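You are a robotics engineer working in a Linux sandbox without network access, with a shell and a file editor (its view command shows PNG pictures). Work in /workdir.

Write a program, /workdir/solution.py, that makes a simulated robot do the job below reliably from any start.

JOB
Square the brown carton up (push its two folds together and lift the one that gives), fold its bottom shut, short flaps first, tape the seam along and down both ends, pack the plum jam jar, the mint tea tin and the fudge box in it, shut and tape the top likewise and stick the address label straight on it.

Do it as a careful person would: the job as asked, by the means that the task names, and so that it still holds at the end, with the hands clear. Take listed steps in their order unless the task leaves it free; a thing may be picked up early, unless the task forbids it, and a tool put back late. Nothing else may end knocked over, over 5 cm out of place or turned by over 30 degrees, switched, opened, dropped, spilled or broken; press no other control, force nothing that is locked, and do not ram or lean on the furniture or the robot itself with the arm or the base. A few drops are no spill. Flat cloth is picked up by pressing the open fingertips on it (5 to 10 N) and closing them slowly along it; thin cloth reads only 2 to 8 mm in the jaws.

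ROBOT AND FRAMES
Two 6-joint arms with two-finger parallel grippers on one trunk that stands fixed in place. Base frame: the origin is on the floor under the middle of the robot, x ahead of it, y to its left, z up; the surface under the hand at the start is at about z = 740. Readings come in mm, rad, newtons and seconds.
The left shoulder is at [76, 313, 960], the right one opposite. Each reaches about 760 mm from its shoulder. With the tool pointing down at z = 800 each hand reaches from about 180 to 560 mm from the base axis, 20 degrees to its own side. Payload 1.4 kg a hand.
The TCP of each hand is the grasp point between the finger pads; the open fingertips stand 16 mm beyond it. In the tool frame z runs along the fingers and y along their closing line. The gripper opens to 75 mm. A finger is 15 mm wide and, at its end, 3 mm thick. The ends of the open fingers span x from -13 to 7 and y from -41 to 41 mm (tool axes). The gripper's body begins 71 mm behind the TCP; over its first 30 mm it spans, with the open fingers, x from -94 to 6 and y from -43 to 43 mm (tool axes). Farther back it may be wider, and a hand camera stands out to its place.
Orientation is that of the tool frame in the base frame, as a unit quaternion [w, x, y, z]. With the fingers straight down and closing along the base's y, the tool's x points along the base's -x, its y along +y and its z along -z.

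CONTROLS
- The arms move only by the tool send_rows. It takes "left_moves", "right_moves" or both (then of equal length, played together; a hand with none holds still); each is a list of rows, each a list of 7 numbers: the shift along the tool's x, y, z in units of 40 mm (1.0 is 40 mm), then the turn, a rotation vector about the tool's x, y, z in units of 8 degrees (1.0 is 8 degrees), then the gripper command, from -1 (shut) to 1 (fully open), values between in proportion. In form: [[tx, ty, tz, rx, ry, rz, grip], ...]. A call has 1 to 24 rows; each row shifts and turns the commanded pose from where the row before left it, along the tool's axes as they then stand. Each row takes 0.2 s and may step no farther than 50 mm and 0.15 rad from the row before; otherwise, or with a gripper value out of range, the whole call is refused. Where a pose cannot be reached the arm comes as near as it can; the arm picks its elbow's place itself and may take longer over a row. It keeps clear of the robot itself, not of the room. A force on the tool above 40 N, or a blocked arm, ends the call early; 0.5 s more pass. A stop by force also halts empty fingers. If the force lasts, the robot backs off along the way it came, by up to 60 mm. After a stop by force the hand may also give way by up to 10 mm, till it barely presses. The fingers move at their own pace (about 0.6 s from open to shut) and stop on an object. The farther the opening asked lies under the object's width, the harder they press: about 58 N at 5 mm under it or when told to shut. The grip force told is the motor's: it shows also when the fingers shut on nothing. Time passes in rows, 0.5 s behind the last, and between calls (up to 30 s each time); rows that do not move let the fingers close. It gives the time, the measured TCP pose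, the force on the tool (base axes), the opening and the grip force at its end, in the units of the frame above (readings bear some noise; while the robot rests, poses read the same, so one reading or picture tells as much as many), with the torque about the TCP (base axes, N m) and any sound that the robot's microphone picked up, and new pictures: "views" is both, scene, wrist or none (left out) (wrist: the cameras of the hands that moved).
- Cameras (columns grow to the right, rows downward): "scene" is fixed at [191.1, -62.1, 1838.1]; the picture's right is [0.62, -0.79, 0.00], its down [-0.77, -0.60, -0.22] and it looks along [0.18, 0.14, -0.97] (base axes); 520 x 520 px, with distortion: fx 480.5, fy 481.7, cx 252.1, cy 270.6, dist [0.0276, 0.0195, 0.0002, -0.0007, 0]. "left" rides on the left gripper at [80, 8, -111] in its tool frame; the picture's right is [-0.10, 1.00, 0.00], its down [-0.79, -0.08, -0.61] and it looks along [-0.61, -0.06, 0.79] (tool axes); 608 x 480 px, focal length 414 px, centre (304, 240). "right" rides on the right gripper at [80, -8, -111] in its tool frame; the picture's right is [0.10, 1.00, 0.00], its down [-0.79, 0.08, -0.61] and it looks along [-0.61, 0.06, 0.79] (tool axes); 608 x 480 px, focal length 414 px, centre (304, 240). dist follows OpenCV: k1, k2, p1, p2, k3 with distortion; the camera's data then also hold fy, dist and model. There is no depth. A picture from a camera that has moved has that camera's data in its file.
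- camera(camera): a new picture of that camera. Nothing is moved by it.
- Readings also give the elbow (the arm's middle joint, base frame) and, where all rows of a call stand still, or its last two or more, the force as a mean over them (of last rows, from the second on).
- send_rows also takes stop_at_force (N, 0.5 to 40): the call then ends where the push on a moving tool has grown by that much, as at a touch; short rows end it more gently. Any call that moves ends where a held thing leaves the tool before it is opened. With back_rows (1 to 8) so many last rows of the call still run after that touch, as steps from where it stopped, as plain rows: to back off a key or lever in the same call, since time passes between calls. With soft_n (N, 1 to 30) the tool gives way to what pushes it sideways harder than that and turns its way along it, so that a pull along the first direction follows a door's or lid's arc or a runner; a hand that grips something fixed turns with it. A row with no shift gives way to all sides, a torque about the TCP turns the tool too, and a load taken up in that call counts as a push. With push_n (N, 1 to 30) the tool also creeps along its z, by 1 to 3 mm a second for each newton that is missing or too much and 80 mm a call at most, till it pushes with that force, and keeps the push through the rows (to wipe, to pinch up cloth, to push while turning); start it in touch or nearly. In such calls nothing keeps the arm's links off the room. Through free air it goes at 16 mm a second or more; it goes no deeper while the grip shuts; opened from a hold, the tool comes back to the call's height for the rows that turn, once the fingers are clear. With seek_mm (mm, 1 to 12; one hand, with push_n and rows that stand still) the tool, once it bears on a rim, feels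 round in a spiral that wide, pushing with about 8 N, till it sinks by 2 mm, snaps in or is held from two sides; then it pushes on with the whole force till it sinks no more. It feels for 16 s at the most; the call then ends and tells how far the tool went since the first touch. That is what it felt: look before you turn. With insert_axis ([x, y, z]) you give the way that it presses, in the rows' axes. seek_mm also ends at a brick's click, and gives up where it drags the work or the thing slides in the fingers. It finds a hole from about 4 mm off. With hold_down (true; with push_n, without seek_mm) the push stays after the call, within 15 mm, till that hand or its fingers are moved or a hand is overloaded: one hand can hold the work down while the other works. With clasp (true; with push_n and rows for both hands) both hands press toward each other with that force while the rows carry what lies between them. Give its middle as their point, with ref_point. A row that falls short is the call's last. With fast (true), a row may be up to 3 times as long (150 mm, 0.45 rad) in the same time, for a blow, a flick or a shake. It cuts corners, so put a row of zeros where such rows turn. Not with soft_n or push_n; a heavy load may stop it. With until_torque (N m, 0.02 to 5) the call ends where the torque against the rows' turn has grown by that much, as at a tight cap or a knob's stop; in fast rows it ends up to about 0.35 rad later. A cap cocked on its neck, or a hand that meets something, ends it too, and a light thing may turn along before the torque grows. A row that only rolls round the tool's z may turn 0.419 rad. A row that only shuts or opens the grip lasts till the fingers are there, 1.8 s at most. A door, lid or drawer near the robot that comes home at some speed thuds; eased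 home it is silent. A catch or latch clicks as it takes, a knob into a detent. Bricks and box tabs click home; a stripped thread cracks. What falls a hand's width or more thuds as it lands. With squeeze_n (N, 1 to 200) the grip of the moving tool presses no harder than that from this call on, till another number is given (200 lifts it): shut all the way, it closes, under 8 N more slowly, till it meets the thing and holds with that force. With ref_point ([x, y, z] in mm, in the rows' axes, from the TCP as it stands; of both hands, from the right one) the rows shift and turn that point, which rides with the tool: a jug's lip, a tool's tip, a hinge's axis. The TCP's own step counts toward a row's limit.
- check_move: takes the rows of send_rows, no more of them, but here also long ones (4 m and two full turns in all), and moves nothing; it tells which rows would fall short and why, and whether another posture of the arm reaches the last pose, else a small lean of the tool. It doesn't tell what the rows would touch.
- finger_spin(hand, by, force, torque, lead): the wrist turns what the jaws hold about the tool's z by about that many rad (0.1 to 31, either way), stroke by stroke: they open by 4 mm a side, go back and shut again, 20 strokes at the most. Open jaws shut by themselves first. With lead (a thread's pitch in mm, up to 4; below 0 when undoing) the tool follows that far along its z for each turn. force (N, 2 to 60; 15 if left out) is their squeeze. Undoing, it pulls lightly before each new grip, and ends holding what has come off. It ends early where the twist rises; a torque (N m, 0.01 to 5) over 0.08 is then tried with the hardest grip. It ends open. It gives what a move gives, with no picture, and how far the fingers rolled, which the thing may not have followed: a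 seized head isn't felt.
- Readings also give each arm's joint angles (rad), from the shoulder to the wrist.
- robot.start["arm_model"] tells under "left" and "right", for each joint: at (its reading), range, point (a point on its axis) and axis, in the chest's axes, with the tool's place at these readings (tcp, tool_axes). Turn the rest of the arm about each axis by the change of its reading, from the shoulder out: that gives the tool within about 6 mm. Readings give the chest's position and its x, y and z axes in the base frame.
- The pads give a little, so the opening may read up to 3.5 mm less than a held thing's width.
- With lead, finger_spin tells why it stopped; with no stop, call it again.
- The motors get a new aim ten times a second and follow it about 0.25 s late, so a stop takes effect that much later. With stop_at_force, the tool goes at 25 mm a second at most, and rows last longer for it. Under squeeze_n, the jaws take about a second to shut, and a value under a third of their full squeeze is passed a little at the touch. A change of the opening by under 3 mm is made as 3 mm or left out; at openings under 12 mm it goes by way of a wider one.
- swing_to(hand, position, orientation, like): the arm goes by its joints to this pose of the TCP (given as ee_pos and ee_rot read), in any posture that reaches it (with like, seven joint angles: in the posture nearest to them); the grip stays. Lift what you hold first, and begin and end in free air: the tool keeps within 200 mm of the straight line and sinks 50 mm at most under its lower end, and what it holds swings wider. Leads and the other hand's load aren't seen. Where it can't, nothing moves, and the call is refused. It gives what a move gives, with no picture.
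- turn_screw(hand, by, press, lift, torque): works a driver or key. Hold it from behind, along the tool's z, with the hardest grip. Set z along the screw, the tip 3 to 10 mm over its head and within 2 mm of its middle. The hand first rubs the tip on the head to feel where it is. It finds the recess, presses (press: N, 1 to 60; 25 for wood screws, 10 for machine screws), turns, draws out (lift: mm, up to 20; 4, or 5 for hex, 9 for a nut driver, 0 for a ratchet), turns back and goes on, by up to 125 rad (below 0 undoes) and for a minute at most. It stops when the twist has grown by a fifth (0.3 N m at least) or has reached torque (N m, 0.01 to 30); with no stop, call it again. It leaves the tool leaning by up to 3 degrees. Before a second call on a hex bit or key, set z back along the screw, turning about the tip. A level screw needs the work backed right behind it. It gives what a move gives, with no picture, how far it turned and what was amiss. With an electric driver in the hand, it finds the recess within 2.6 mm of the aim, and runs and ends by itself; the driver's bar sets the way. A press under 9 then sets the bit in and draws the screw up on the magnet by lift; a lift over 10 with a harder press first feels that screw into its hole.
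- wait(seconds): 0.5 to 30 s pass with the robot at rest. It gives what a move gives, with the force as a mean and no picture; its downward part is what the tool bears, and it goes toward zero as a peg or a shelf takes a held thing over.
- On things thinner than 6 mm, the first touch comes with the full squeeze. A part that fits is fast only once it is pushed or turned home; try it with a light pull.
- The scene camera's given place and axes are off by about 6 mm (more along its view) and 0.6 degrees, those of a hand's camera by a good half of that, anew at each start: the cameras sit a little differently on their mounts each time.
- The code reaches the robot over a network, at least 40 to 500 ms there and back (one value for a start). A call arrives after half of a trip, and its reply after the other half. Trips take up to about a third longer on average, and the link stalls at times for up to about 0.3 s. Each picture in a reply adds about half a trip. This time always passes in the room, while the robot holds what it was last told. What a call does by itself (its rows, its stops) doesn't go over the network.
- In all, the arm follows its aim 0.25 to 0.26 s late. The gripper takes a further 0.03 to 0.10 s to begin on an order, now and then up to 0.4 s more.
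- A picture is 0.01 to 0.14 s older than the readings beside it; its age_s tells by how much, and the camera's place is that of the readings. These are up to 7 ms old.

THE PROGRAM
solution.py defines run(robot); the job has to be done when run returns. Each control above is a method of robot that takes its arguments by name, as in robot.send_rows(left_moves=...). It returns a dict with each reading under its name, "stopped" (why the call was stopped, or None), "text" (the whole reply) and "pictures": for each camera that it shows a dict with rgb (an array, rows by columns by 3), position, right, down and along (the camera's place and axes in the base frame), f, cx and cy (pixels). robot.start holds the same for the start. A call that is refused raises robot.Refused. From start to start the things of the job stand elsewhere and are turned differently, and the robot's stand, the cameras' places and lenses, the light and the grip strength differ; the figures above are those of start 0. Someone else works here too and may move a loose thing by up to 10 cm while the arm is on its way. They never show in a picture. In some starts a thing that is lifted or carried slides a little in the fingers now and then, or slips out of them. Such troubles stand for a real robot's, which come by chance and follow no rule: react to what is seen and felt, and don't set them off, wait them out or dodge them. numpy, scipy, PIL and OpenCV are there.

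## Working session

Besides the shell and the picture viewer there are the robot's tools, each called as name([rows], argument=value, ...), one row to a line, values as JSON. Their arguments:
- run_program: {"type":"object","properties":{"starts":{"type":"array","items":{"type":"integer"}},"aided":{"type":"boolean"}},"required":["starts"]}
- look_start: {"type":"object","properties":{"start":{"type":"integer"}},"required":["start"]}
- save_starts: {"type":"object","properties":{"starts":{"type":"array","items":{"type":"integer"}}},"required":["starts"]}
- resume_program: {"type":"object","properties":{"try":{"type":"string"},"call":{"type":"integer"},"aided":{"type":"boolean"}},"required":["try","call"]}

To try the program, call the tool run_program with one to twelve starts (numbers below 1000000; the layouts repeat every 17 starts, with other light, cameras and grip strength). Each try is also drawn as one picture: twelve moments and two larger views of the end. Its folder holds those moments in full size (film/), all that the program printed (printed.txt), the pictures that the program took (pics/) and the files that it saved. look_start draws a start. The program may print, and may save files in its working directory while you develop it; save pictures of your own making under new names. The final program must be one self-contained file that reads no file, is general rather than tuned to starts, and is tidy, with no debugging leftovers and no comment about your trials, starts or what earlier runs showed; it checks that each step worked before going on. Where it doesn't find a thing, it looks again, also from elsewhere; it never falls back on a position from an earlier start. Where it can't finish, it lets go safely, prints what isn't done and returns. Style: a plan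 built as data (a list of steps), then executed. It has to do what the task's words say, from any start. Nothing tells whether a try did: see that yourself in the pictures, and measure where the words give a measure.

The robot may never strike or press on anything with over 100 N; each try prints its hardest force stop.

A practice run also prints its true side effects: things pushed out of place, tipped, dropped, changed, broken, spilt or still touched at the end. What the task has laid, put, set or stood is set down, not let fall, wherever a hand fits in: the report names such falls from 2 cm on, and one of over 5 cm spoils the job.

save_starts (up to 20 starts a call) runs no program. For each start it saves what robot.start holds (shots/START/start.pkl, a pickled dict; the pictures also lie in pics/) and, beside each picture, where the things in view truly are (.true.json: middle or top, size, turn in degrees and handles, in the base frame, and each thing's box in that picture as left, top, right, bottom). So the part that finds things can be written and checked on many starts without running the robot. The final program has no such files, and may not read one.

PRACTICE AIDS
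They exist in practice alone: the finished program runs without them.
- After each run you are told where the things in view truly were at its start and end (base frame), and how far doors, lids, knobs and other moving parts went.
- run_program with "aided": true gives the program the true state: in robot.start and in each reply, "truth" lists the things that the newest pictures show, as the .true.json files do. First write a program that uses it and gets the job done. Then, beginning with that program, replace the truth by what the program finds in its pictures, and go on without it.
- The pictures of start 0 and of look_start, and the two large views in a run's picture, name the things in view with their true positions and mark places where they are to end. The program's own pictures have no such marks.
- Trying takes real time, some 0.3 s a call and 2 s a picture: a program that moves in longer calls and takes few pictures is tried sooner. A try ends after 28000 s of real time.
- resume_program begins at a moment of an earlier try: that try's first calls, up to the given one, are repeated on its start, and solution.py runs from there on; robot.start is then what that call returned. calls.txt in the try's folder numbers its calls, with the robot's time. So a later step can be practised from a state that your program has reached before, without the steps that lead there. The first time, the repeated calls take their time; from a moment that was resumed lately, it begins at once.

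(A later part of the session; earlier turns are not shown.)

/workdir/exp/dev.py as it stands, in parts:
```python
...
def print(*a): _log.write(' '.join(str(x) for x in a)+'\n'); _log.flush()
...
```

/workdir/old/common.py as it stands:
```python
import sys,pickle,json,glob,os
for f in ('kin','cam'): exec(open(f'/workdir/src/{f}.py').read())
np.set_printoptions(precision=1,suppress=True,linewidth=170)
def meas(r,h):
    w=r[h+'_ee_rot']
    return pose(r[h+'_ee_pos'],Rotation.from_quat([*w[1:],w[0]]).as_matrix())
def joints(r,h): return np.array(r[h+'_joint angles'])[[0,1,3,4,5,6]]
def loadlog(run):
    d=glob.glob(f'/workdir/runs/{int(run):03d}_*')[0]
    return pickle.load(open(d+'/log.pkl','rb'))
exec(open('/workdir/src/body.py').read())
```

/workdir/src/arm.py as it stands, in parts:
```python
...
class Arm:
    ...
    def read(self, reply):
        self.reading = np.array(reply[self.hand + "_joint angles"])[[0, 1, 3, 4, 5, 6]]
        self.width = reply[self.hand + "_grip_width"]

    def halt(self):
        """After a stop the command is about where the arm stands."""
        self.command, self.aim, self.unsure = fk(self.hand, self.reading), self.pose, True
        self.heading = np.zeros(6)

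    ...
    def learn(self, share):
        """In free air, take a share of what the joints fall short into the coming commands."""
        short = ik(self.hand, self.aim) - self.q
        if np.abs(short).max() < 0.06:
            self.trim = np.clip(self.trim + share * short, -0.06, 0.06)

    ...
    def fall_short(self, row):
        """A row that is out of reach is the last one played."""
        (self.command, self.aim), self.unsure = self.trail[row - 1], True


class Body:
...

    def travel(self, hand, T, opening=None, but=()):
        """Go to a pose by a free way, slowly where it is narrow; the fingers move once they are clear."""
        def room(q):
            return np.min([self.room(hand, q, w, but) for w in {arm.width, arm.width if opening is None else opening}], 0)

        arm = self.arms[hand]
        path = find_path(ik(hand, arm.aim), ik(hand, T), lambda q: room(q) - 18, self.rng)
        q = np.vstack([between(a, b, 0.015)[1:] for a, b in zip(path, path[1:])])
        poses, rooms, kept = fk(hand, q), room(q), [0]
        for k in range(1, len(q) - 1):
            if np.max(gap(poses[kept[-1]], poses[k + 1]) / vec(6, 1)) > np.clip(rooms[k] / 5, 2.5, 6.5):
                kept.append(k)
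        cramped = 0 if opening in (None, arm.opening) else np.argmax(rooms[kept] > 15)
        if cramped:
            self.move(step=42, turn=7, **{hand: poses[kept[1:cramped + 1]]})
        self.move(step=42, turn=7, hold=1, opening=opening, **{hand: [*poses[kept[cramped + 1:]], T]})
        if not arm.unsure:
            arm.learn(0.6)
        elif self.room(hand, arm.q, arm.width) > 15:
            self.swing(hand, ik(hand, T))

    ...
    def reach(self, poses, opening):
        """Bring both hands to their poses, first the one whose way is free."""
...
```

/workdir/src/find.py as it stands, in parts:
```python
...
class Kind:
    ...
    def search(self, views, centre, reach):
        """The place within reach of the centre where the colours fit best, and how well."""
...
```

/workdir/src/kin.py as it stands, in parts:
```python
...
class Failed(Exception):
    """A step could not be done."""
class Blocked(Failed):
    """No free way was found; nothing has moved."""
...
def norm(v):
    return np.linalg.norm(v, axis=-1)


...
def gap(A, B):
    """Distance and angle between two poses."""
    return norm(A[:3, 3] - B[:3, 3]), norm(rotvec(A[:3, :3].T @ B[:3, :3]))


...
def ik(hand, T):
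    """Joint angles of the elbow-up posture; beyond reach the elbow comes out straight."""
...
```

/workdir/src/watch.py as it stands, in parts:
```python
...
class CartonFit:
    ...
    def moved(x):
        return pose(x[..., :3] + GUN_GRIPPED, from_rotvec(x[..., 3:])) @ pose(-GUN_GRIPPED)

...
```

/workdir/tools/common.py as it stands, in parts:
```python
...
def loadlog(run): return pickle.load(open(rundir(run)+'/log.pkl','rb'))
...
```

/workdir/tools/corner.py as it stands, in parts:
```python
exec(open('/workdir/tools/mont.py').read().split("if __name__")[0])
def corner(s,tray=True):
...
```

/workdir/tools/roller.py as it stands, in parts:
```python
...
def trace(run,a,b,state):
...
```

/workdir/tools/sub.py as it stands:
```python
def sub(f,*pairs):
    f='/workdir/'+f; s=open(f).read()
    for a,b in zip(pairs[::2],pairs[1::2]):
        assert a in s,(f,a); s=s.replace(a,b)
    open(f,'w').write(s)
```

```bash
cd /workdir && awk '$1>=219 && $1<=249' runs/106_start222/trace.txt | cut -c1-150; python3 - <<'P'
exec(open('/workdir/tools/common.py').read())
L=loadlog('106_222')
for e in L:
    if e['n'] in (231,291):
        print(e['n'],e['name'],{k:(len(v) if isinstance(v,list) else v) for k,v in e['a'].items()} if 'a' in e else e.keys())
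        print([l for l in e['r']['text'].split('\n') if 'reach' in l])
P
```

```text
219 travel:724 t574 l [ 320.7 350.4 1074. ] F[-0. 0.3 0.1] w0
220 travel:724 t577 r [ 488.9 -55. 1020.7] F[ 0.3 0.2 -0.4] w0
221 fold_long_flap:1775 t579 r [497.3 -49.1 995.6] F[ 0.2 0.2 -0.8] w0
222 fold_long_flap:1775 t580 r [498.8 -45.6 966. ] F[-0.8 -0.3 1.7] w0
223 fold_long_flap:1775 t582 r [499.8 -44. 952. ] F[-0.5 -0.2 1. ] w0
224 fold_long_flap:1776 t585 r [491.4 -42.3 913.8] F[-1.5 -0.1 -2.5] w0
225 travel:724 t589 l [ 422.9 97.7 1031.9] F[-1. -0.1 0.6] w0
226 press_flap:1734 t590 l [ 422.3 96. 1018.2] F[ 0.8 -0.2 0.3] w0
227 press_flap:1734 t592 l [ 422.3 96.3 1010.3] F[ 0.5 -0. -0.8] w0
228 press_flap:1734 t593 l [ 423.1 95.7 1001.1] F[-0.3 0.1 -0.8] w0
229 press_flap:1743 t598 l [409.7 36.6 961.1] F[-0.6 1.8 -7.6] w0
230 let_go:1769 t601 r [468.5 -56.8 993.2] F[-0.1 -0.2 0.3] w0
231 travel:724 t605 r [ 223.7 -340.5 1262.5] F[ 85.9 -2.5 -31. ] w0
232 press_flap:1752 t608 l [406.6 25.7 918.7] F[ 0.3 0.3 -10. ] w0
233 fold_long_flap:1777 t613 l [ 420.2 75.6 1037.1] F[-1.6 0.1 0.6] w0
234 travel:724 t616 l [ 318.8 352. 1077.4] F[ 3.7 -0.1 -4.1] w0
235 travel:724 t618 r [ 224.1 -340.6 1261.1] F[ 85.6 -2.2 -31.2] w0
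236 travel:724 t619 r [ 224.1 -340.6 1261.1] F[ 85.6 -2.2 -31.2] w0
237 travel:724 t620 r [ 224.1 -340.6 1261.1] F[ 85.6 -2.2 -31.2] w0
241 travel:724 t625 l [ 327.2 154.3 1072.3] F[-0.1 0.5 0.9] w75
243 travel:724 t628 r [ 280.8 -219.2 1167.8] F[ 115.4 15.8 -128.1] w75
245 travel:724 t639 r [ 214.8 -338.4 1252. ] F[117.8 9.8 -51.4] w0
246 travel:724 t642 l [ 444.1 65.7 1015.9] F[-0. -0. -0.1] w0
247 fold_long_flap:1775 t644 l [444.1 56.4 990.1] F[0. 0.1 0. ] w0
248 fold_long_flap:1775 t645 l [443.9 51.7 971.2] F[-0.3 0.2 0.3] w0
249 fold_long_flap:1775 t646 l [444.4 47.4 959.3] F[-0.1 -0.4 -0.4] w0
231 send_rows dict_keys(['n', 'name', 'r', 'order'])
["right hand out of reach, approached as far as the arm can: row 15 (row 15: the arm can't take that pose from this posture; short by 8.0 mm and 0.017 rad)"]
291 send_rows dict_keys(['n', 'name', 'r', 'order'])
["right hand out of reach, approached as far as the arm can: row 10 (row 10: the arm can't take that pose from this posture; short by 4.0 mm and 0.017 rad)"]
```

```bash
cd /workdir && python3 - <<'P'
import glob,re
import numpy as np
for d in sorted(glob.glob('runs/10[56]_*')):
    if d.endswith('222'): continue
    out=[]
    L=open(d+'/trace.txt').read().split('\n')
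    for i,l in enumerate(L):
        m=re.match(r'(\d+) travel.* ([lr]) \[(.*?)\] F\[(.*?)\]',l)
        if m:
            F=np.array(m[4].split(),float)
            if np.linalg.norm(F)>9: out.append(f"{m[1]}{m[2]}:{np.linalg.norm(F):.0f}")
    print(d[5:],' '.join(out[:25]))
P
grep -h "out of reach" runs/10[0-6]_*/out.txt | cut -c1-200 | sed 's/approached as far as the arm can//' | head -30; cat exp/dev.py | head -120
```

```text
105_start204 
105_start205 
105_start208 
105_start209 
105_start211 
105_start212 
105_start213 
105_start216 
105_start218 912l:239 1155r:9
105_start219 130r:11 141r:15
106_start221 
106_start223 
106_start224 
106_start225 
106_start226 
106_start227 
106_start229 
106_start231 
106_start233 
106_start235 
106_start237 
  NOTE 354 right hand out of reach, : row 1 (row 1: the arm can't take that pose from this posture; short by 0.0 mm and 0.052 rad
  NOTE 343 right hand out of reach, : row 1 (row 1: the arm can't take that pose from this posture; short by 0.0 mm and 0.07 rad)
  NOTE 212 left hand out of reach, : row 15 (row 15: the arm would meet the robot's body; short by 10.0 mm and 0.035 rad)
  NOTE 217 left hand out of reach, : row 12 (row 12: the arm would meet the robot's body; short by 7.0 mm and 0.035 rad)
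  NOTE 234 left hand out of reach, : row 7 (row 7: the arm would meet the robot's body; short by 9.0 mm and 0.035 rad)
  NOTE 413 left hand out of reach, : row 1 (row 1: the arm can't take that pose from this posture; short by 0.0 mm and 0.052 rad)
  NOTE 489 left hand out of reach, : row 1 (row 1: the arm can't take that pose from this posture; short by 0.0 mm and 0.052 rad)
  NOTE 282 right hand out of reach, : row 1 (row 1: the arm can't take that pose from this posture; short by 0.0 mm and 0.07 rad)
  NOTE 669 right hand out of reach, : row 1 (row 1: the arm can't take that pose from this posture; short by 0.0 mm and 0.052 rad
  NOTE 657 right hand out of reach, : row 1 (row 1: the arm can't take that pose from this posture; short by 0.0 mm and 0.052 rad
  NOTE 86 right hand out of reach, : row 23 (row 23: the arm would meet the robot's body; short by 3.0 mm and 0.017 rad)
  NOTE 100 right hand out of reach, : row 3 (row 3: the arm would meet the robot's body; short by 5.0 mm and 0.017 rad)
  NOTE 114 right hand out of reach, : row 2 (row 2: the arm would meet the robot's body; short by 7.0 mm and 0.017 rad)
  NOTE 127 right hand out of reach, : row 23 (row 23: the arm would meet the robot's body; short by 13.0 mm and 0.035 rad)
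  NOTE 141 right hand out of reach, : row 2 (row 2: the arm would meet the robot's body; short by 10.0 mm and 0.035 rad)
  NOTE 154 right hand out of reach, : row 21 (row 21: the arm would meet the robot's body; short by 9.0 mm and 0.017 rad)
  NOTE 167 right hand out of reach, : row 20 (row 20: the arm would meet the robot's body; short by 4.0 mm and 0.017 rad)
  NOTE 231 right hand out of reach, : row 15 (row 15: the arm can't take that pose from this posture; short by 8.0 mm and 0.017 r
  NOTE 291 right hand out of reach, : row 10 (row 10: the arm can't take that pose from this posture; short by 4.0 mm and 0.017 r
  NOTE 500 left hand out of reach, : row 1 (row 1: the arm can't take that pose from this posture; short by 0.0 mm and 0.052 rad)

# ================================================================ development only
import pickle, json, os, time, traceback
np.set_printoptions(precision=1,suppress=True,linewidth=170)
_log=open('out.txt','w')
def print(*a): _log.write(' '.join(str(x) for x in a)+'\n'); _log.flush()
RESUME=None
_tr=open('trace.txt','w')
class Spy:
    def __init__(s,robot,n): s.robot=robot; s.start=robot.start; s.n=n; s.log=[]; s.Refused=robot.Refused; s.last=robot.start
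    def __getattr__(s,name):
        def f(**kw):
            r=getattr(s.robot,name)(**kw); s.n+=1; s.last=r
            s.log.append(dict(n=s.n,name=name,r={k:v for k,v in r.items() if k!='pictures'}))
            if 'left_joint angles' in r and s.job:
                import sys; fr=sys._getframe(1)
                while fr.f_code.co_name in('call','move','grip','grasp','ease','<dictcomp>'): fr=fr.f_back
                o=f'{s.n} {fr.f_code.co_name}:{fr.f_lineno} t{r["time_s"]:.0f}'
                for h,a in s.job.arms.items():
                    a.read(r)
                    if h+'_moves' in kw or kw.get('hand')==h or name=='wait': o+=f' {h[0]} {apply(a.pose,TOE)} F{a.effort(TOE)} w{a.width:.0f}'
                s.log[-1]['order']={h:(ik(h,a.command),a.heading.copy(),ik(h,a.aim)-a.offset) for h,a in s.job.arms.items()}
                _tr.write(' '.join(o.split())+'\n'); _tr.flush()
            if r.get('stopped'): print('  STOP',s.n,r['stopped'][:150])
            for l in r.get('text','').split('\n')[1:]:
                if ':' not in l[:50] and l.strip() or 'sound' in l or 'heard' in l and not re.fullmatch('heard: (rip,? ?)+',l.strip()): print('  NOTE',s.n,l[:150])
            return r
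        return f
class _P(pickle.Pickler):
    def reducer_override(s,o):
        if isinstance(o,type) and globals().get(o.__name__) is o and o.__module__==Spy.__module__: return (_cls,(o.__name__,))
        return NotImplemented
    def persistent_id(s,o): return '_cls' if o is _cls else None
def _cls(n): return globals()[n]
class _U(pickle.Unpickler):
    def persistent_load(s,p): return _cls
def mark(job,name):
    d=dict(job.__dict__); d.pop('robot'); d.pop('left',0); d.pop('kinds',0); d['views']=d['views'] if name=='1' else []; d['_base']=dict(BASE_SHIFT)
    with open(f'state_{name}.pkl','wb') as f: _P(f).dump((job.robot.n,d))
    print('== mark',name,'call',job.robot.n,'t',[e['r']['time_s'] for e in [{'r':{'time_s':0}}]+job.robot.log if 'time_s' in e['r']][-1],'real %.0f'%(time.time()-_t0))
def _rundir(run):
    import glob
    n,_,s=str(run).partition('_')
    return glob.glob(f'/workdir/runs/{int(n):03d}_'+(f'start{s}' if s else '*'))[0]
def load_state(run,name):
    return _U(open(_rundir(run)+f'/state_{name}.pkl','rb')).load()
def call_time(run,name):
    return float(re.search(r'== mark %s call \d+ t (\S+)'%name,open(_rundir(run)+'/out.txt').read())[1])
_t0=time.time()
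def show(job,*hs):
    for h in hs or HANDS:
        a=job.arms[h]; print('  ',job.robot.n,h[0],'tip',a.tip,'e',a.pose[:3,3]-a.aim[:3,3],rotvec(a.pose[:3,:3]@a.aim[:3,:3].T),'F',a.effort(),'w',a.width)
def truth(job,cam='scene'):
    return {t['name']:t for t in job.call('camera',camera=cam).get('truth',[])}
def angles(t):
    o=[]
    for n,e in t.items():
        if n=='brown carton': o.append('C%s y%s t%s'%([int(x) for x in e['centre']],e['yaw'],e['tilt']))
        elif n.startswith('brown carton') and 'now' in e and (abs(e['now'])>3 or 'wall' in n) and n[13:]!='back wall': o.append(''.join(w[0] for w in n.split()[2:])+'=%d'%e['now'])
    print('     A',' '.join(sorted(o)))
def run(robot):
    job=JOB(robot); job.robot=Spy(robot,0); job.robot.job=job
    if RESUME:
        job.robot.n,d=load_state(*min(RESUME,key=lambda r:abs(call_time(*r)-robot.start['time_s']))); job.__dict__.update(d); BASE_SHIFT.update(d['_base'])
        for n,g in getattr(job,"goods",{}).items(): g.nudge=0; g.way=[k for k in goods_to_pack() if k.name==n][0].way
    try: main(job)
    except Exception: print(traceback.format_exc()[-900:])
    finally: pickle.dump(job.robot.log,open('log.pkl','wb'))
JOB=Body
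def step(f,job,*a):
    try: return f(job,*a)
    except Failed as e:
        if not globals().get('DRY'): raise
        print('# dry',f.__name__,e)
```

```bash
cd /workdir && awk '$1>=908 && $1<=916' runs/105_start218/trace.txt | cut -c1-150; grep -n "91[0-3]" runs/105_start218/out.txt | cut -c1-200; awk '$1>=498 && $1<=503' runs/106_start227/trace.txt | cut -c1-150; grep -n "class Failed" -A8 src/kin.py; cat src/pack.py
```

```text
908 can:30 t2104 l [451.9 472.7 792.4] F[-1.1 -0.1 0.5] w55
909 can:30 t2105 l [451.7 473.1 792.5] F[-0.4 0. -0.3] w50 r [ 292.8 -354.6 1083.9] F[ 0.8 0.4 -0.4] w0
910 can:30 t2106 l [452. 472.3 792.5] F[-1. 0.1 0.3] w50 r [ 292.8 -354.6 1083.9] F[ 0.8 0.4 -0.4] w0
911 pick_up:2037 t2108 l [452. 473.7 833. ] F[-1.1 -0.2 -0.2] w50
912 travel:724 t2110 l [524.9 441.8 900. ] F[ 163.8 -20.8 -172.9] w32
913 travel:724 t2113 l [ 317.6 346.5 1080.7] F[-0.1 0. -0.6] w0
914 swing:686 t2114 l [ 318. 347.5 1077.1] F[-1.2 0.1 0.9] w0
127:  STOP 912 stopped in row 4 (left hand): the held thing left the tool; the commanded pose is now the measured one
498 put_in:2097 t1117 l [532. -6.8 797.6] F[ 2.2 -1.3 -2.9] w50
499 release:668 t1118 l [532. -6.3 796.8] F[ 1.5 -1. -2.6] w50
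500 release:669 t1120 l [531.8 -7.5 799. ] F[ 2.8 -1.7 -3.9] w58
501 release:670 t1123 l [507.5 13.5 990. ] F[-3.6 2.1 -1.2] w58
502 swing:686 t1124 l [ 515. 5.3 1001.7] F[ 0.4 -0.1 -1.5] w58
503 travel:724 t1128 l [ 327.7 348.1 1077.1] F[0.1 0.3 0.3] w0
20:class Failed(Exception):
21-    """A step could not be done."""
22-
23-
24-class Blocked(Failed):
25-    """No free way was found; nothing has moved."""
26-
27-
28-def can(plan, *args):

# ---------------------------------------------------------------- packing

FUDGE, JAR, TIN = "fudge box", "plum jam jar", "mint tea tin"
FLOOR = TABLE + 8
# Ways down into the carton: the height over the floor, how far ahead of the spot, and how far tipped back.
# The hand barely fits, and its camera has to pass the near flap's edge with room to spare.
LENGTHWISE_IN = np.array([(205, 36, 13), (125, 38, 13), (69, 42, 21), (39, 42, 26), (21, 22, 11), (0, 0, 0)])
INTO_CORNER = np.array([(205, -12, 0), (150, -12, 0), (100, -8, 0), (55, 0, 0), (25, 0, 0), (0, 0, 0)])


class Goods:
    """A thing to pack; its frame is in the middle of its foot. Its spot leaves the near flap room to swing in."""

    def __init__(self, name, size, squeeze, weight, spot, way, grips):
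        self.name, self.size, self.squeeze, self.weight = name, vec(*size), squeeze, weight
        self.spot, self.way, self.round = vec(*spot), way, size[0] == size[1]
        self.grasps = [pose((along, 0, size[2] - depth), down(0, lean)) @ pose(-TOE) for lean, along, depth in grips]
        self.opening, self.taken_at, self.grasp, self.packed, self.nudge = size[1] + 19, None, None, False, 0.0

    def in_place(self, carton):
        return carton.T @ pose((*self.spot, FLOOR - carton.T[2, 3]))

    def shape(self, T):
        return (Cylinder if self.round else Box)(T @ pose(self.size[2] / 2 * Z), self.size)

    def balls(self):
        x, y, height = self.size / 2 - 8
        rim = circle(y, 0, 8) if self.round else grid(np.linspace(-x, x, 4), (-y, y), (0,)).T
        return np.c_[np.vstack([rim, rim + (2 * height + 8) * Z]), np.full(2 * len(rim), 8)]


def goods_to_pack():
    slanting = [(lean, 0, 24) for lean in range(45, 61, 5)]
    return [Goods(FUDGE, (100, 45, 40), 22, 1.6, (0, 0), LENGTHWISE_IN, ((15, 20, 28), (20, 28, 28), (24, 34, 28))),
            Goods(JAR, (54, 54, 68), 35, 2.4, (81, 44), INTO_CORNER, slanting),
            Goods(TIN, (51, 51, 70), 22, 1.2, (82, -40), INTO_CORNER, slanting)]


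def picking(grasps):
    """Hand poses before a grasp, at it and with the thing lifted."""
    return np.stack([shifted(grasps @ pose(-25 * Z), 35 * Z), grasps, shifted(grasps, 40 * Z)], -3)


def plan_pick(job, hand, goods, F, grasp):
    heading, = grid(range(0, 360, 10) if goods.round else (0, 180))
    paths = picking(F @ turned(rz(heading)) @ grasp)
    return job.best(hand, paths, goods.opening, want=20, but=("arm", goods.name), touching=("table", "tray"))


def plan_put_in(job, hand, goods, carton, grasp):
    """The hand's way down into the carton, leaning away from the wall that the spot is next to."""
    heights, ahead, tipped = goods.way.T
    aside = np.sign(goods.spot[1])
    yaw, tilt, shift, pitch = grid(range(0, 17, 4), range(4, 15, 2), (0,), (-5, 0, 5)) if aside else grid((0,), (0,), range(-4, 7, 2), range(-6, 7, 3))
    spots = np.c_[goods.spot[0] + ahead, goods.spot[1] * np.interp(heights, (55, 150), (1, 0.85)), heights + FLOOR - carton.T[2, 3]]
    spots = spots + np.c_[shift, 0 * shift, np.hypot(goods.size[0] * sin(pitch), goods.size[1] * sin(tilt)) / 2][:, None]
    paths = carton.T @ pose(spots, (rz(aside * yaw) @ rx(aside * tilt) @ ry(pitch))[:, None] @ ry(-tipped)) @ grasp
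    inside = [Box(b.T, 2 * b.half - (0, 4, 0)) for b in carton.shapes()] + [g.shape(g.in_place(carton)) for g in job.goods.values() if g.packed]
    return job.best(hand, paths, goods.size[1] + 7, tilt / 20 + yaw / 80 + abs(shift) / 20 + abs(pitch) / 12, want=9,
                    but=("arm", "carton", goods.name), avoid=[inside] * len(heights), load=NOTHING)


def plan_packing(job, goods, F):
    """A hand and a grasp with which the goods can be picked up from F and go into the carton."""
    def plan(hand, grasp):
        plan_pick(job, hand, goods, F, grasp)
        plan_put_in(job, hand, goods, job.carton, grasp)
        return hand, grasp

    return job.best_of(plan, itertools.product(HANDS, goods.grasps))


def plan_moving(job, hand, goods, F, goal):
    """The way to move the goods over the table with whatever grasp the hand can make; they roll into line as it shuts."""
    if clearance(placed(goal, goods.balls()), job.shapes(("table", goods.name))) < 12:
        raise Failed(f"no room for the {goods.name}")
    job.need_table(*apply(goal, rectangle(*goods.size[:2])))
    headings = range(0, 360, 30 if goods.round else 180)
    lean, heading, flip, roll, twist, along = grid(range(-50, 61, 10), headings, headings,
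                                                   *[(0,)] * 3 if goods.round else (range(-12, 13, 6), (-14, 0, 14), range(-24, 25, 12)))
    at = turned(rz(heading)) @ pose(np.outer(along, X) + (goods.size[2] - 22) * Z)
    hold = turned(down(0, lean)) @ pose(-TOE)
    paths = np.hstack([picking(F @ at @ turned(rz(twist) @ rx(roll)) @ hold), picking(goal @ turned(rz(flip)) @ at @ hold)[:, ::-1]])
    return job.best(hand, paths, goods.opening, abs(lean) / 100 + abs(roll) / 16 + abs(twist) / 28 + abs(along) / 60, want=20,
                    but=("arm", goods.name), touching=("table", "tray"))


def pick_up(job, hand, goods, plan):
    arm = job.arms[hand]
    job.park(OTHER[hand])
    path = approach(job, hand, goods.name, goods.opening, plan)
    job.ease(**{hand: path[1]})
    job.grasp(hand, goods.size[1] - 10, goods.size[1] + 9, goods.name, path[0], goods.squeeze)
    F = job.frame(goods.name)
    heading = bearing(inv(F) @ path[1, :, 1]) - 90
    F = F @ turned(rz(heading if goods.round else 180 * round(heading / 180)))
    goods.taken_at, goods.grasp = F, inv(F) @ path[1]
    arm.load, arm.weight = placed(inv(goods.grasp), goods.balls()), (goods.weight, apply(inv(goods.grasp), goods.size[2] / 2 * Z))
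    job.move(step=12, hold=1, **{hand: path[2]})
    return path


def plan_setting_ready(job, goods):
    """A hand, and a place on the table to which it can move the goods and from which they can be packed."""
    def plan(hand, place):
        plan_moving(job, hand, goods, job.frame(goods.name), flat(*place, TABLE))
        plan_packing(job, goods, flat(*place, TABLE))
        return hand, place

    options = []
    for hand in HANDS:
        spots = grid(range(300, 561, 25), -SIDE[hand] * np.arange(100, 451, 25), (0,) if goods.round else range(-60, 61, 20)).T
        spots = spots[job.on_table(spots) > 65]
        frames = flat(*spots.T, TABLE)
        free = clearance(placed(frames, goods.balls()), job.shapes(("table", goods.name)), 100.0)
        ease = np.minimum(margin(ik(hand, frames @ goods.grasps[0])), 0.4) + free / 150
        if any(can(plan_moving, job, hand, goods, job.frame(goods.name), F) for F in frames[np.argsort(-ease)[:60:12]]):
            options += [(hand, spot) for spot in spots[np.argsort(-ease)][:60]]
    return job.best_of(plan, options, 4)


def set_down(job, hand, goods, path, place):
    job.travel(hand, path[0])
    job.ease(**{hand: shifted(path[1], 8 * Z)})
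    job.move(step=6, hold=1, **{hand: shifted(path[1], -3 * Z)})
    job.put(goods.name, place)
    job.release(hand, goods.opening, path[2])


def set_back(job, hand, goods):
    set_down(job, hand, goods, picking(goods.taken_at @ goods.grasp)[::-1], job.places[goods.name])


def set_ready(job, goods):
    """Set the goods down where they can be taken as the carton needs it."""
    hand, place = plan_setting_ready(job, goods)
    path = pick_up(job, hand, goods, lambda: plan_moving(job, hand, goods, job.frame(goods.name), flat(*place, TABLE)))
    job.kinds[goods.name] = KINDS[goods.name]
    set_down(job, hand, goods, path[3:], place)


def put_in(job, hand, goods):
    arm = job.arms[hand]
    job.travel(hand, plan_put_in(job, hand, goods, job.carton, goods.grasp)[0])
    see_goods_in_hand(job, hand, goods)
    path = plan_put_in(job, hand, goods, job.carton, goods.grasp)
    job.ease(**{hand: path[1]})
    home = shifted(path[-1], 0.22 * (path[-1] - path[-2])[:3, 3])
    for k, (T, slack) in enumerate(zip([*path[2:-1], home], (10, 10, 10, 20))):
        job.move(step=8, hold=1, **{hand: shifted(T, goods.nudge * job.carton.T[:3, :2] @ np.sign(goods.spot))})
        if arm.pose[2, 3] - T[2, 3] > slack:
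            job.move(step=12, **{hand: path[k + 1::-1]})
            goods.nudge = (goods.nudge + 4) % 12  # the next try hugs the corner more, or less again
            raise Failed(f"the {goods.name} met something on its way into the carton")
    goods.packed = True
    job.release(hand, goods.size[1] + 7, *path[-2::-1])


def take_goods(job, goods):
    find(job, goods.name)
    if not can(plan_packing, job, goods, job.frame(goods.name)):
        for other in job.goods.values():
            if other is not goods and not other.packed and not can(plan_setting_ready, job, goods):
                set_ready(job, other)
        set_ready(job, goods)
        find(job, goods.name)
    hand, grasp = plan_packing(job, goods, job.frame(goods.name))
    pick_up(job, hand, goods, lambda: plan_pick(job, hand, goods, job.frame(goods.name), grasp))


def pack(job, name):
    goods, hand = job.goods[name], job.holder(name)
    if hand and not can(plan_put_in, job, hand, goods, job.carton, goods.grasp):
        set_back(job, hand, goods)
    if not job.holder(name):
        take_goods(job, goods)
    put_in(job, job.holder(name), goods)
```

```bash
cd /workdir && awk '/^-- 18/{p=1} /^-- 24/{p=0} p' runs/106_start224/out.txt | cut -c1-200; awk '$1>=488 && $1<=499 || $1>=560 && $1<=566' runs/106_start224/trace.txt | cut -c1-150
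```

```text
-- 18 pack the fudge box
     held [-0.1  1.   2.1] err [-1.4 -2.4 -1.8] tilt 13 12 w 43.4
     412 [444 70 794] y-12 sh92 [2 2 0 2]
       fudge box [ 15.4  -1.4 -27. ] tilt 0
== mark 19 call 412 t 968.4 real 1573
-- 19 pack the plum jam jar
     held [ 0.6 -1.  -2.9] err [-2.7  0.1 -0.6] tilt 13 14 w 53.1
     450 [444 70 794] y-12 sh92 [2 2 0 2]
       plum jam jar [ 80.8  45.9 -13. ] tilt 0
== mark 20 call 450 t 1035.9 real 1672
-- 20 pack the mint tea tin
     held [-4.1  1.9 -0.4] err [-2.  -0.2 -1.2] tilt 10 13 w 50.3
trouble as I pack the mint tea tin: the mint tea tin met something on its way into the carton
     482 [446 71 794] y-12 sh91 [0 0 0 0]
-- 20 pack the mint tea tin
     held [ 0.9  0.2 -1.1] err [-1.5 -0.4 -1.3] tilt 10 13 w 50.3
  NOTE 495 the left forearm leant on something, up to 5 N
  NOTE 496 the left forearm leant on something, up to 7 N
  NOTE 497 the left forearm leant on something, up to 5 N
     506 [446 66 794] y-13 sh92 [2 0 0 0]
       mint tea tin [ 86.2 -36.7 -12. ] tilt 0
== mark 21 call 506 t 1137.9 real 1830
-- 21 fold the top's near short flap
     522 [446 66 794] y-13 sh91 [ 1 0 0 56]
== mark 22 call 522 t 1176.1 real 1882
-- 22 crease the top's near short flap
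  STOP 529 stopped in row 4 (left hand): the held thing left the tool; the commanded pose is now the measured one
     540 [449 67 794] y-13 sh91 [ 1 0 0 89]
== mark 23 call 540 t 1211.3 real 1925
-- 23 fold the top's far short flap
     556 [449 66 794] y-13 sh91 [ 1 0 0 89]
-- 23 fold the top's far short flap
  STOP 563 stopped in row 3 (right hand): the arm was blocked (hand on something outside); the commanded pose is now the measured one
     572 [449 66 794] y-13 sh91 [ 2 3 -1 89]
     589 [453 71 794] y-16 sh92 [-7 3 -2 89]
     605 [453 71 794] y-16 sh91 [-8 53 -2 89]
== mark 24 call 605 t 1367.9 real 2129
488 put_in:2094 t1110 l [515.6 31.3 980.4] F[-1.1 0.6 0.5] w50
489 put_in:2094 t1112 l [513.2 33.4 962.3] F[ 0.2 -0.2 0.3] w50
490 put_in:2094 t1113 l [512.5 31. 951.5] F[ 0.4 -0.1 -0.2] w50
491 put_in:2097 t1115 l [518.8 23.8 900.7] F[-0.3 0. -0.2] w50
492 put_in:2097 t1118 l [524.2 20.6 852.7] F[ 0.4 -0.3 -0.4] w50
493 put_in:2097 t1119 l [525.9 18.5 826.3] F[ 0.5 -0.3 -0.9] w50
494 put_in:2097 t1121 l [527.5 17.4 803.8] F[ 4.6 -2.4 -4.3] w50
495 release:668 t1122 l [527.1 17.7 802.5] F[ 4.3 -2.2 -3.9] w50
496 release:669 t1124 l [526.3 18.6 801.4] F[ 5.4 -3. -4.9] w58
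497 release:670 t1127 l [512.4 33.6 996.6] F[-2.1 1. 1.9] w58
498 swing:686 t1128 l [511.7 32.6 996.4] F[-1.9 1. 1.9] w58
499 travel:724 t1131 l [ 296.7 349.1 1076.2] F[ 0.4 -0.1 0.1] w0
560 press_flap:1734 t1263 r [579.5 44.3 944.8] F[ 0.1 0. -0.1] w30
561 press_flap:1734 t1264 r [579.3 45.1 938.3] F[ 1. 0.4 -0.6] w30
562 press_flap:1743 t1270 r [547.3 48.3 923.7] F[-3.3 -0.2 -6.5] w30
563 press_flap:1743 t1272 r [552.7 48.7 931.6] F[-3.5 0.3 -9.3] w30
564 travel:724 t1277 r [ 310.5 -344.2 1086.9] F[ 1.1 -0.2 1.6] w0
565 swing:686 t1278 r [ 307. -345.6 1081.6] F[ 0.7 0.3 -0.1] w0
```

```bash
cd /workdir && python3 - <<'P'
exec(open('tools/sub.py').read().split("if __name__")[0])
sub('src/kin.py','''class Blocked(Failed):
    """No free way was found; nothing has moved."""
''','''class Blocked(Failed):
    """No free way was found; nothing has moved."""


class Astray(Failed):
    """The arm has not come to where it was sent."""
''')
sub('src/arm.py','''            short = re.search(r"out of reach.*row (\\d+)" + ("" if opening is None else ".*would meet"), reply["text"])
            if short and not reply["stopped"]:
                for h in paths:
                    self.arms[h].fall_short(int(short[1]))
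                raise Failed("the arm fell short of its way")
''','''            short = re.search(r"out of reach.*row (\\d+)", reply["text"])
            if short and not reply["stopped"]:
                for h in paths:
                    self.arms[h].fall_short(int(short[1]))
                if any(np.max(gap(self.arms[h].aim, aims[h][-1])) > 1 for h in paths):
                    raise Astray("the arm fell short of its way")
''','''    def travel(self, hand, T, opening=None, but=()):
        """Go to a pose by a free way, slowly where it is narrow; the fingers move once they are clear."""
        def room(q):''','''    def travel(self, hand, T, opening=None, but=()):
        """Go to a pose by a free way, and by another from wherever the arm has strayed to."""
        for _ in range(2):
            with contextlib.suppress(Astray):
                return self.follow(hand, T, opening, but)
        return self.follow(hand, T, opening, but)

    def follow(self, hand, T, opening, but):
        """Go slowly where the way is narrow; the fingers move once they are clear."""
        def room(q):''','''        if not arm.unsure:
            arm.learn(0.6)
''','''        if np.abs(arm.q - ik(hand, T)).max() > 0.15:
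            arm.halt()
            raise Astray("the arm has strayed from its way")
        if not arm.unsure:
            arm.learn(0.6)
''')
P
cat src/kin.py | sed -n 1,227p; cat tools/corner.py
```

```text
import collections
import contextlib
import itertools
import re

import cv2
import numpy as np
from scipy.ndimage import uniform_filter
from scipy.spatial.distance import cdist
from scipy.spatial.transform import Rotation

# ---------------------------------------------------------------- geometry (mm, degrees)

X, Y, Z = np.eye(3)
HANDS = ("left", "right")
OTHER = {"left": "right", "right": "left"}
FINGERS_DOWN = np.diag([-1.0, 1.0, -1.0])


class Failed(Exception):
    """A step could not be done."""


class Blocked(Failed):
    """No free way was found; nothing has moved."""


class Astray(Failed):
    """The arm has not come to where it was sent."""


def can(plan, *args):
    with contextlib.suppress(Failed):
        plan(*args)
        return True
    return False


def vec(*a):
    return np.array(a, float)


def norm(v):
    return np.linalg.norm(v, axis=-1)


def unit(v):
    v = np.asarray(v, float)
    return v / norm(v)[..., None]


def sin(deg):
    return np.sin(np.radians(deg))


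def cos(deg):
    return np.cos(np.radians(deg))


def bearing(v):
    return np.degrees(np.arctan2(v[1], v[0]))


def wrap(deg, period=360.0):
    return (deg + period / 2) % period - period / 2


def about(k, rad):
    """Rotation matrices about the k-th axis."""
    c, s = np.cos(rad), np.sin(rad)
    i, j = (k + 1) % 3, (k + 2) % 3
    R = np.zeros(np.shape(rad) + (3, 3))
    R[..., k, k] = 1
    R[..., i, i] = R[..., j, j] = c
    R[..., i, j], R[..., j, i] = -s, s
    return R


def rx(deg):
    return about(0, np.radians(deg))


def ry(deg):
    return about(1, np.radians(deg))


def rz(deg):
    return about(2, np.radians(deg))


def rotvec(R):
    return np.degrees(Rotation.from_matrix(R).as_rotvec())


def from_rotvec(deg):
    return Rotation.from_rotvec(np.radians(deg)).as_matrix()


def pose(p=(0, 0, 0), R=np.eye(3)):
    p = np.asarray(p, float)
    T = np.zeros(np.broadcast_shapes(p.shape[:-1], R.shape[:-2]) + (4, 4))
    T[..., :3, :3], T[..., :3, 3], T[..., 3, 3] = R, p, 1
    return T


def flat(x, y, yaw=0.0, z=0.0):
    return pose(np.stack(np.broadcast_arrays(x, y, z), -1), rz(yaw))


def inv(T):
    return np.linalg.inv(T)


def apply(T, p):
    return np.asarray(p, float) @ T[:3, :3].T + T[:3, 3]


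def shifted(T, d):
    return pose(T[..., :3, 3] + d, T[..., :3, :3])


def blend(A, B, s):
    return pose(A[:3, 3] * (1 - s) + B[:3, 3] * s,
                A[:3, :3] @ from_rotvec(s * rotvec(A[:3, :3].T @ B[:3, :3])))


def gap(A, B):
    """Distance and angle between two poses."""
    return norm(A[:3, 3] - B[:3, 3]), norm(rotvec(A[:3, :3].T @ B[:3, :3]))


def turned(R):
    return pose((0, 0, 0), R)


def axes_zx(z, x):
    z = unit(z)
    x = unit(x - z * np.sum(x * z, -1, keepdims=True))
    return np.stack([x, np.cross(z, x), z], -1)


def down(yaw=0.0, lean=0.0, roll=0.0):
    """Fingers down; lean swings the tips towards yaw, roll turns the hand about its fingers."""
    return rz(yaw) @ ry(-np.asarray(lean)) @ rz(roll) @ FINGERS_DOWN


def grid(*values):
    """All combinations of the values, one array for each."""
    if min(map(len, values)) == 0:
        raise Failed("no way to do it is left")
    return np.array(list(itertools.product(*values)), float).T


def nearest(options, wish, scale=1.0):
    return options[np.argsort(norm((options - wish) * scale), kind="stable")]


# ---------------------------------------------------------------- arm model (joints in rad)

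SIDE = {"left": -1.0, "right": 1.0}
LOW = vec(-2.583, -1.536, 0.035, -1.536, 0.035, -2.059)
HIGH = vec(3.019, 2.059, 3.054, 1.536, 3.107, 2.059)
STIFFNESS = vec(80, 80, 80, 10, 10, 10)
UPPER, FORE, FORE_UP, WRIST, REACH, CRANK = 264.0, 245.0, 60.0, 74.0, 166.3, 44.0
TOOL_AT_ZERO = np.column_stack([-Z, Y, X])
BASE_SHIFT = {hand: np.zeros(3) for hand in HANDS}  # set by the calibration


def arm_base(hand):
    return vec(60.0, -300.0 * SIDE[hand], 960.0) + BASE_SHIFT[hand]


def chain(hand, q):
    """Tool pose, a point on each joint's axis, and each axis."""
    s, q = SIDE[hand], np.moveaxis(q, -1, 0)
    R1 = about(2, s * q[0])
    shoulder = arm_base(hand) + R1 @ (20.0 * X)
    elbow = shoulder + R1 @ about(1, q[1]) @ (UPPER * Z)
    pitch = q[1] + q[2] - np.pi / 2
    wrist = elbow + R1 @ about(1, pitch) @ vec(FORE, 0, FORE_UP)
    R4 = R1 @ about(1, pitch + q[3])
    centre = wrist + R4 @ (WRIST * X)
    R = R4 @ about(2, -s * (q[4] - np.pi / 2)) @ about(0, s * q[5]) @ TOOL_AT_ZERO
    across = R1[..., 1]
    points = np.stack([0 * centre + arm_base(hand), shoulder, elbow, wrist, centre, centre], -2)
    axes = np.stack([s * R1[..., 2], across, across, across, -s * R4[..., 2], s * R[..., 2]], -2)
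    return pose(centre + R @ vec(CRANK, 0, REACH), R), points, axes


def fk(hand, q):
    return chain(hand, q)[0]


def ik(hand, T):
    """Joint angles of the elbow-up posture; beyond reach the elbow comes out straight."""
    s, R = SIDE[hand], T[..., :3, :3]
    w = T[..., :3, 3] - R @ vec(CRANK, 0, REACH) - arm_base(hand)
    a = np.arctan2(w[..., 1], w[..., 0])
    M = about(2, -a) @ R @ TOOL_AT_ZERO.T
    pitch = np.arctan2(-M[..., 2, 0], M[..., 0, 0])
    pitch = pitch + 2 * np.pi * (pitch < -np.pi / 2)
    r = norm(w[..., :2]) - 20.0 - WRIST * np.cos(pitch)
    h = w[..., 2] + WRIST * np.sin(pitch)
    d, fore = np.hypot(r, h), np.hypot(FORE, FORE_UP)
    q2 = np.arctan2(r, h) - np.arccos(np.clip((UPPER**2 + d * d - fore**2) / (2 * UPPER * d), -1, 1))
    q3 = np.arccos(np.clip((d * d - UPPER**2 - fore**2) / (2 * UPPER * fore), -1, 1)) + np.arctan2(FORE_UP, FORE)
    return np.stack([s * a, q2, q3, pitch - q2 - q3 + np.pi / 2,
                     np.pi / 2 - s * np.arcsin(np.clip(M[..., 1, 0], -1, 1)),
                     s * np.arctan2(-M[..., 1, 2], M[..., 1, 1])], -1)


def margin(q):
    """How far the joints stand inside their ranges and the arm's stretch."""
    return np.minimum(np.minimum(q - LOW, HIGH - q).min(-1), q[..., 2] - 0.45)


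def torques(hand, q, force, point):
    _, p, a = chain(hand, q)
    lever = (np.asarray(point)[..., None, :] - p) / 1000.0
    return np.sum(a * np.cross(lever, np.asarray(force)[..., None, :]), -1)


def give(hand, T, direction):
    """By how many mm the fingertips yield to a newton."""
    return 1000 * np.sum(torques(hand, ik(hand, T), direction, T[..., :3, 3]) ** 2 / STIFFNESS, -1)


exec(open('/workdir/tools/mont.py').read().split("if __name__")[0])
def corner(s,tray=True):
    run={11:'96_130',13:'96_132'}[s]; job=offline(run,'1')
    t={x['name']:x for e in loadlog(run) for x in e['r'].get('truth',[])}; tp=true_places(t); tp['carton']=true_base(t)
    job.things.pop('unexplored',None); job.put('table',{11:vec(350,-490,-46),13:vec(312,-466,-48)}[s])
    e=t['carton leaflet']; job.put('leaflet',vec(*e['centre'][:2],e['yaw']+90)); job.put('tray',tp['tray'])
    for n,p in tp.items(): job.put(n,p)
    job.expect(lying(tp['carton'],2)); job.seen=job.carton
    if not tray:
        for n in ('tray',JAR,TIN,FUDGE): del job.things[n]
    return job
def fits(job,c,spare=5):
    return can(job.need_room,c.shapes(),spare)
def show(name,R,xs,ys):
    print(name,' y:',*ys)
    for x in xs:
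        row=[]
        for y in ys:
            o=[(w,yaw) for (a,b,yaw),w in R.items() if (a,b)==(x,y)]; g=[yaw for w,yaw in o if w>-99]
            row.append('-' if not o else 'x' if not g else '%d..%d(%.0f)'%(min(g),max(g),max(o)[0]))
        if set(row)!={'-'}: print(' ',x,*row,flush=True)
```

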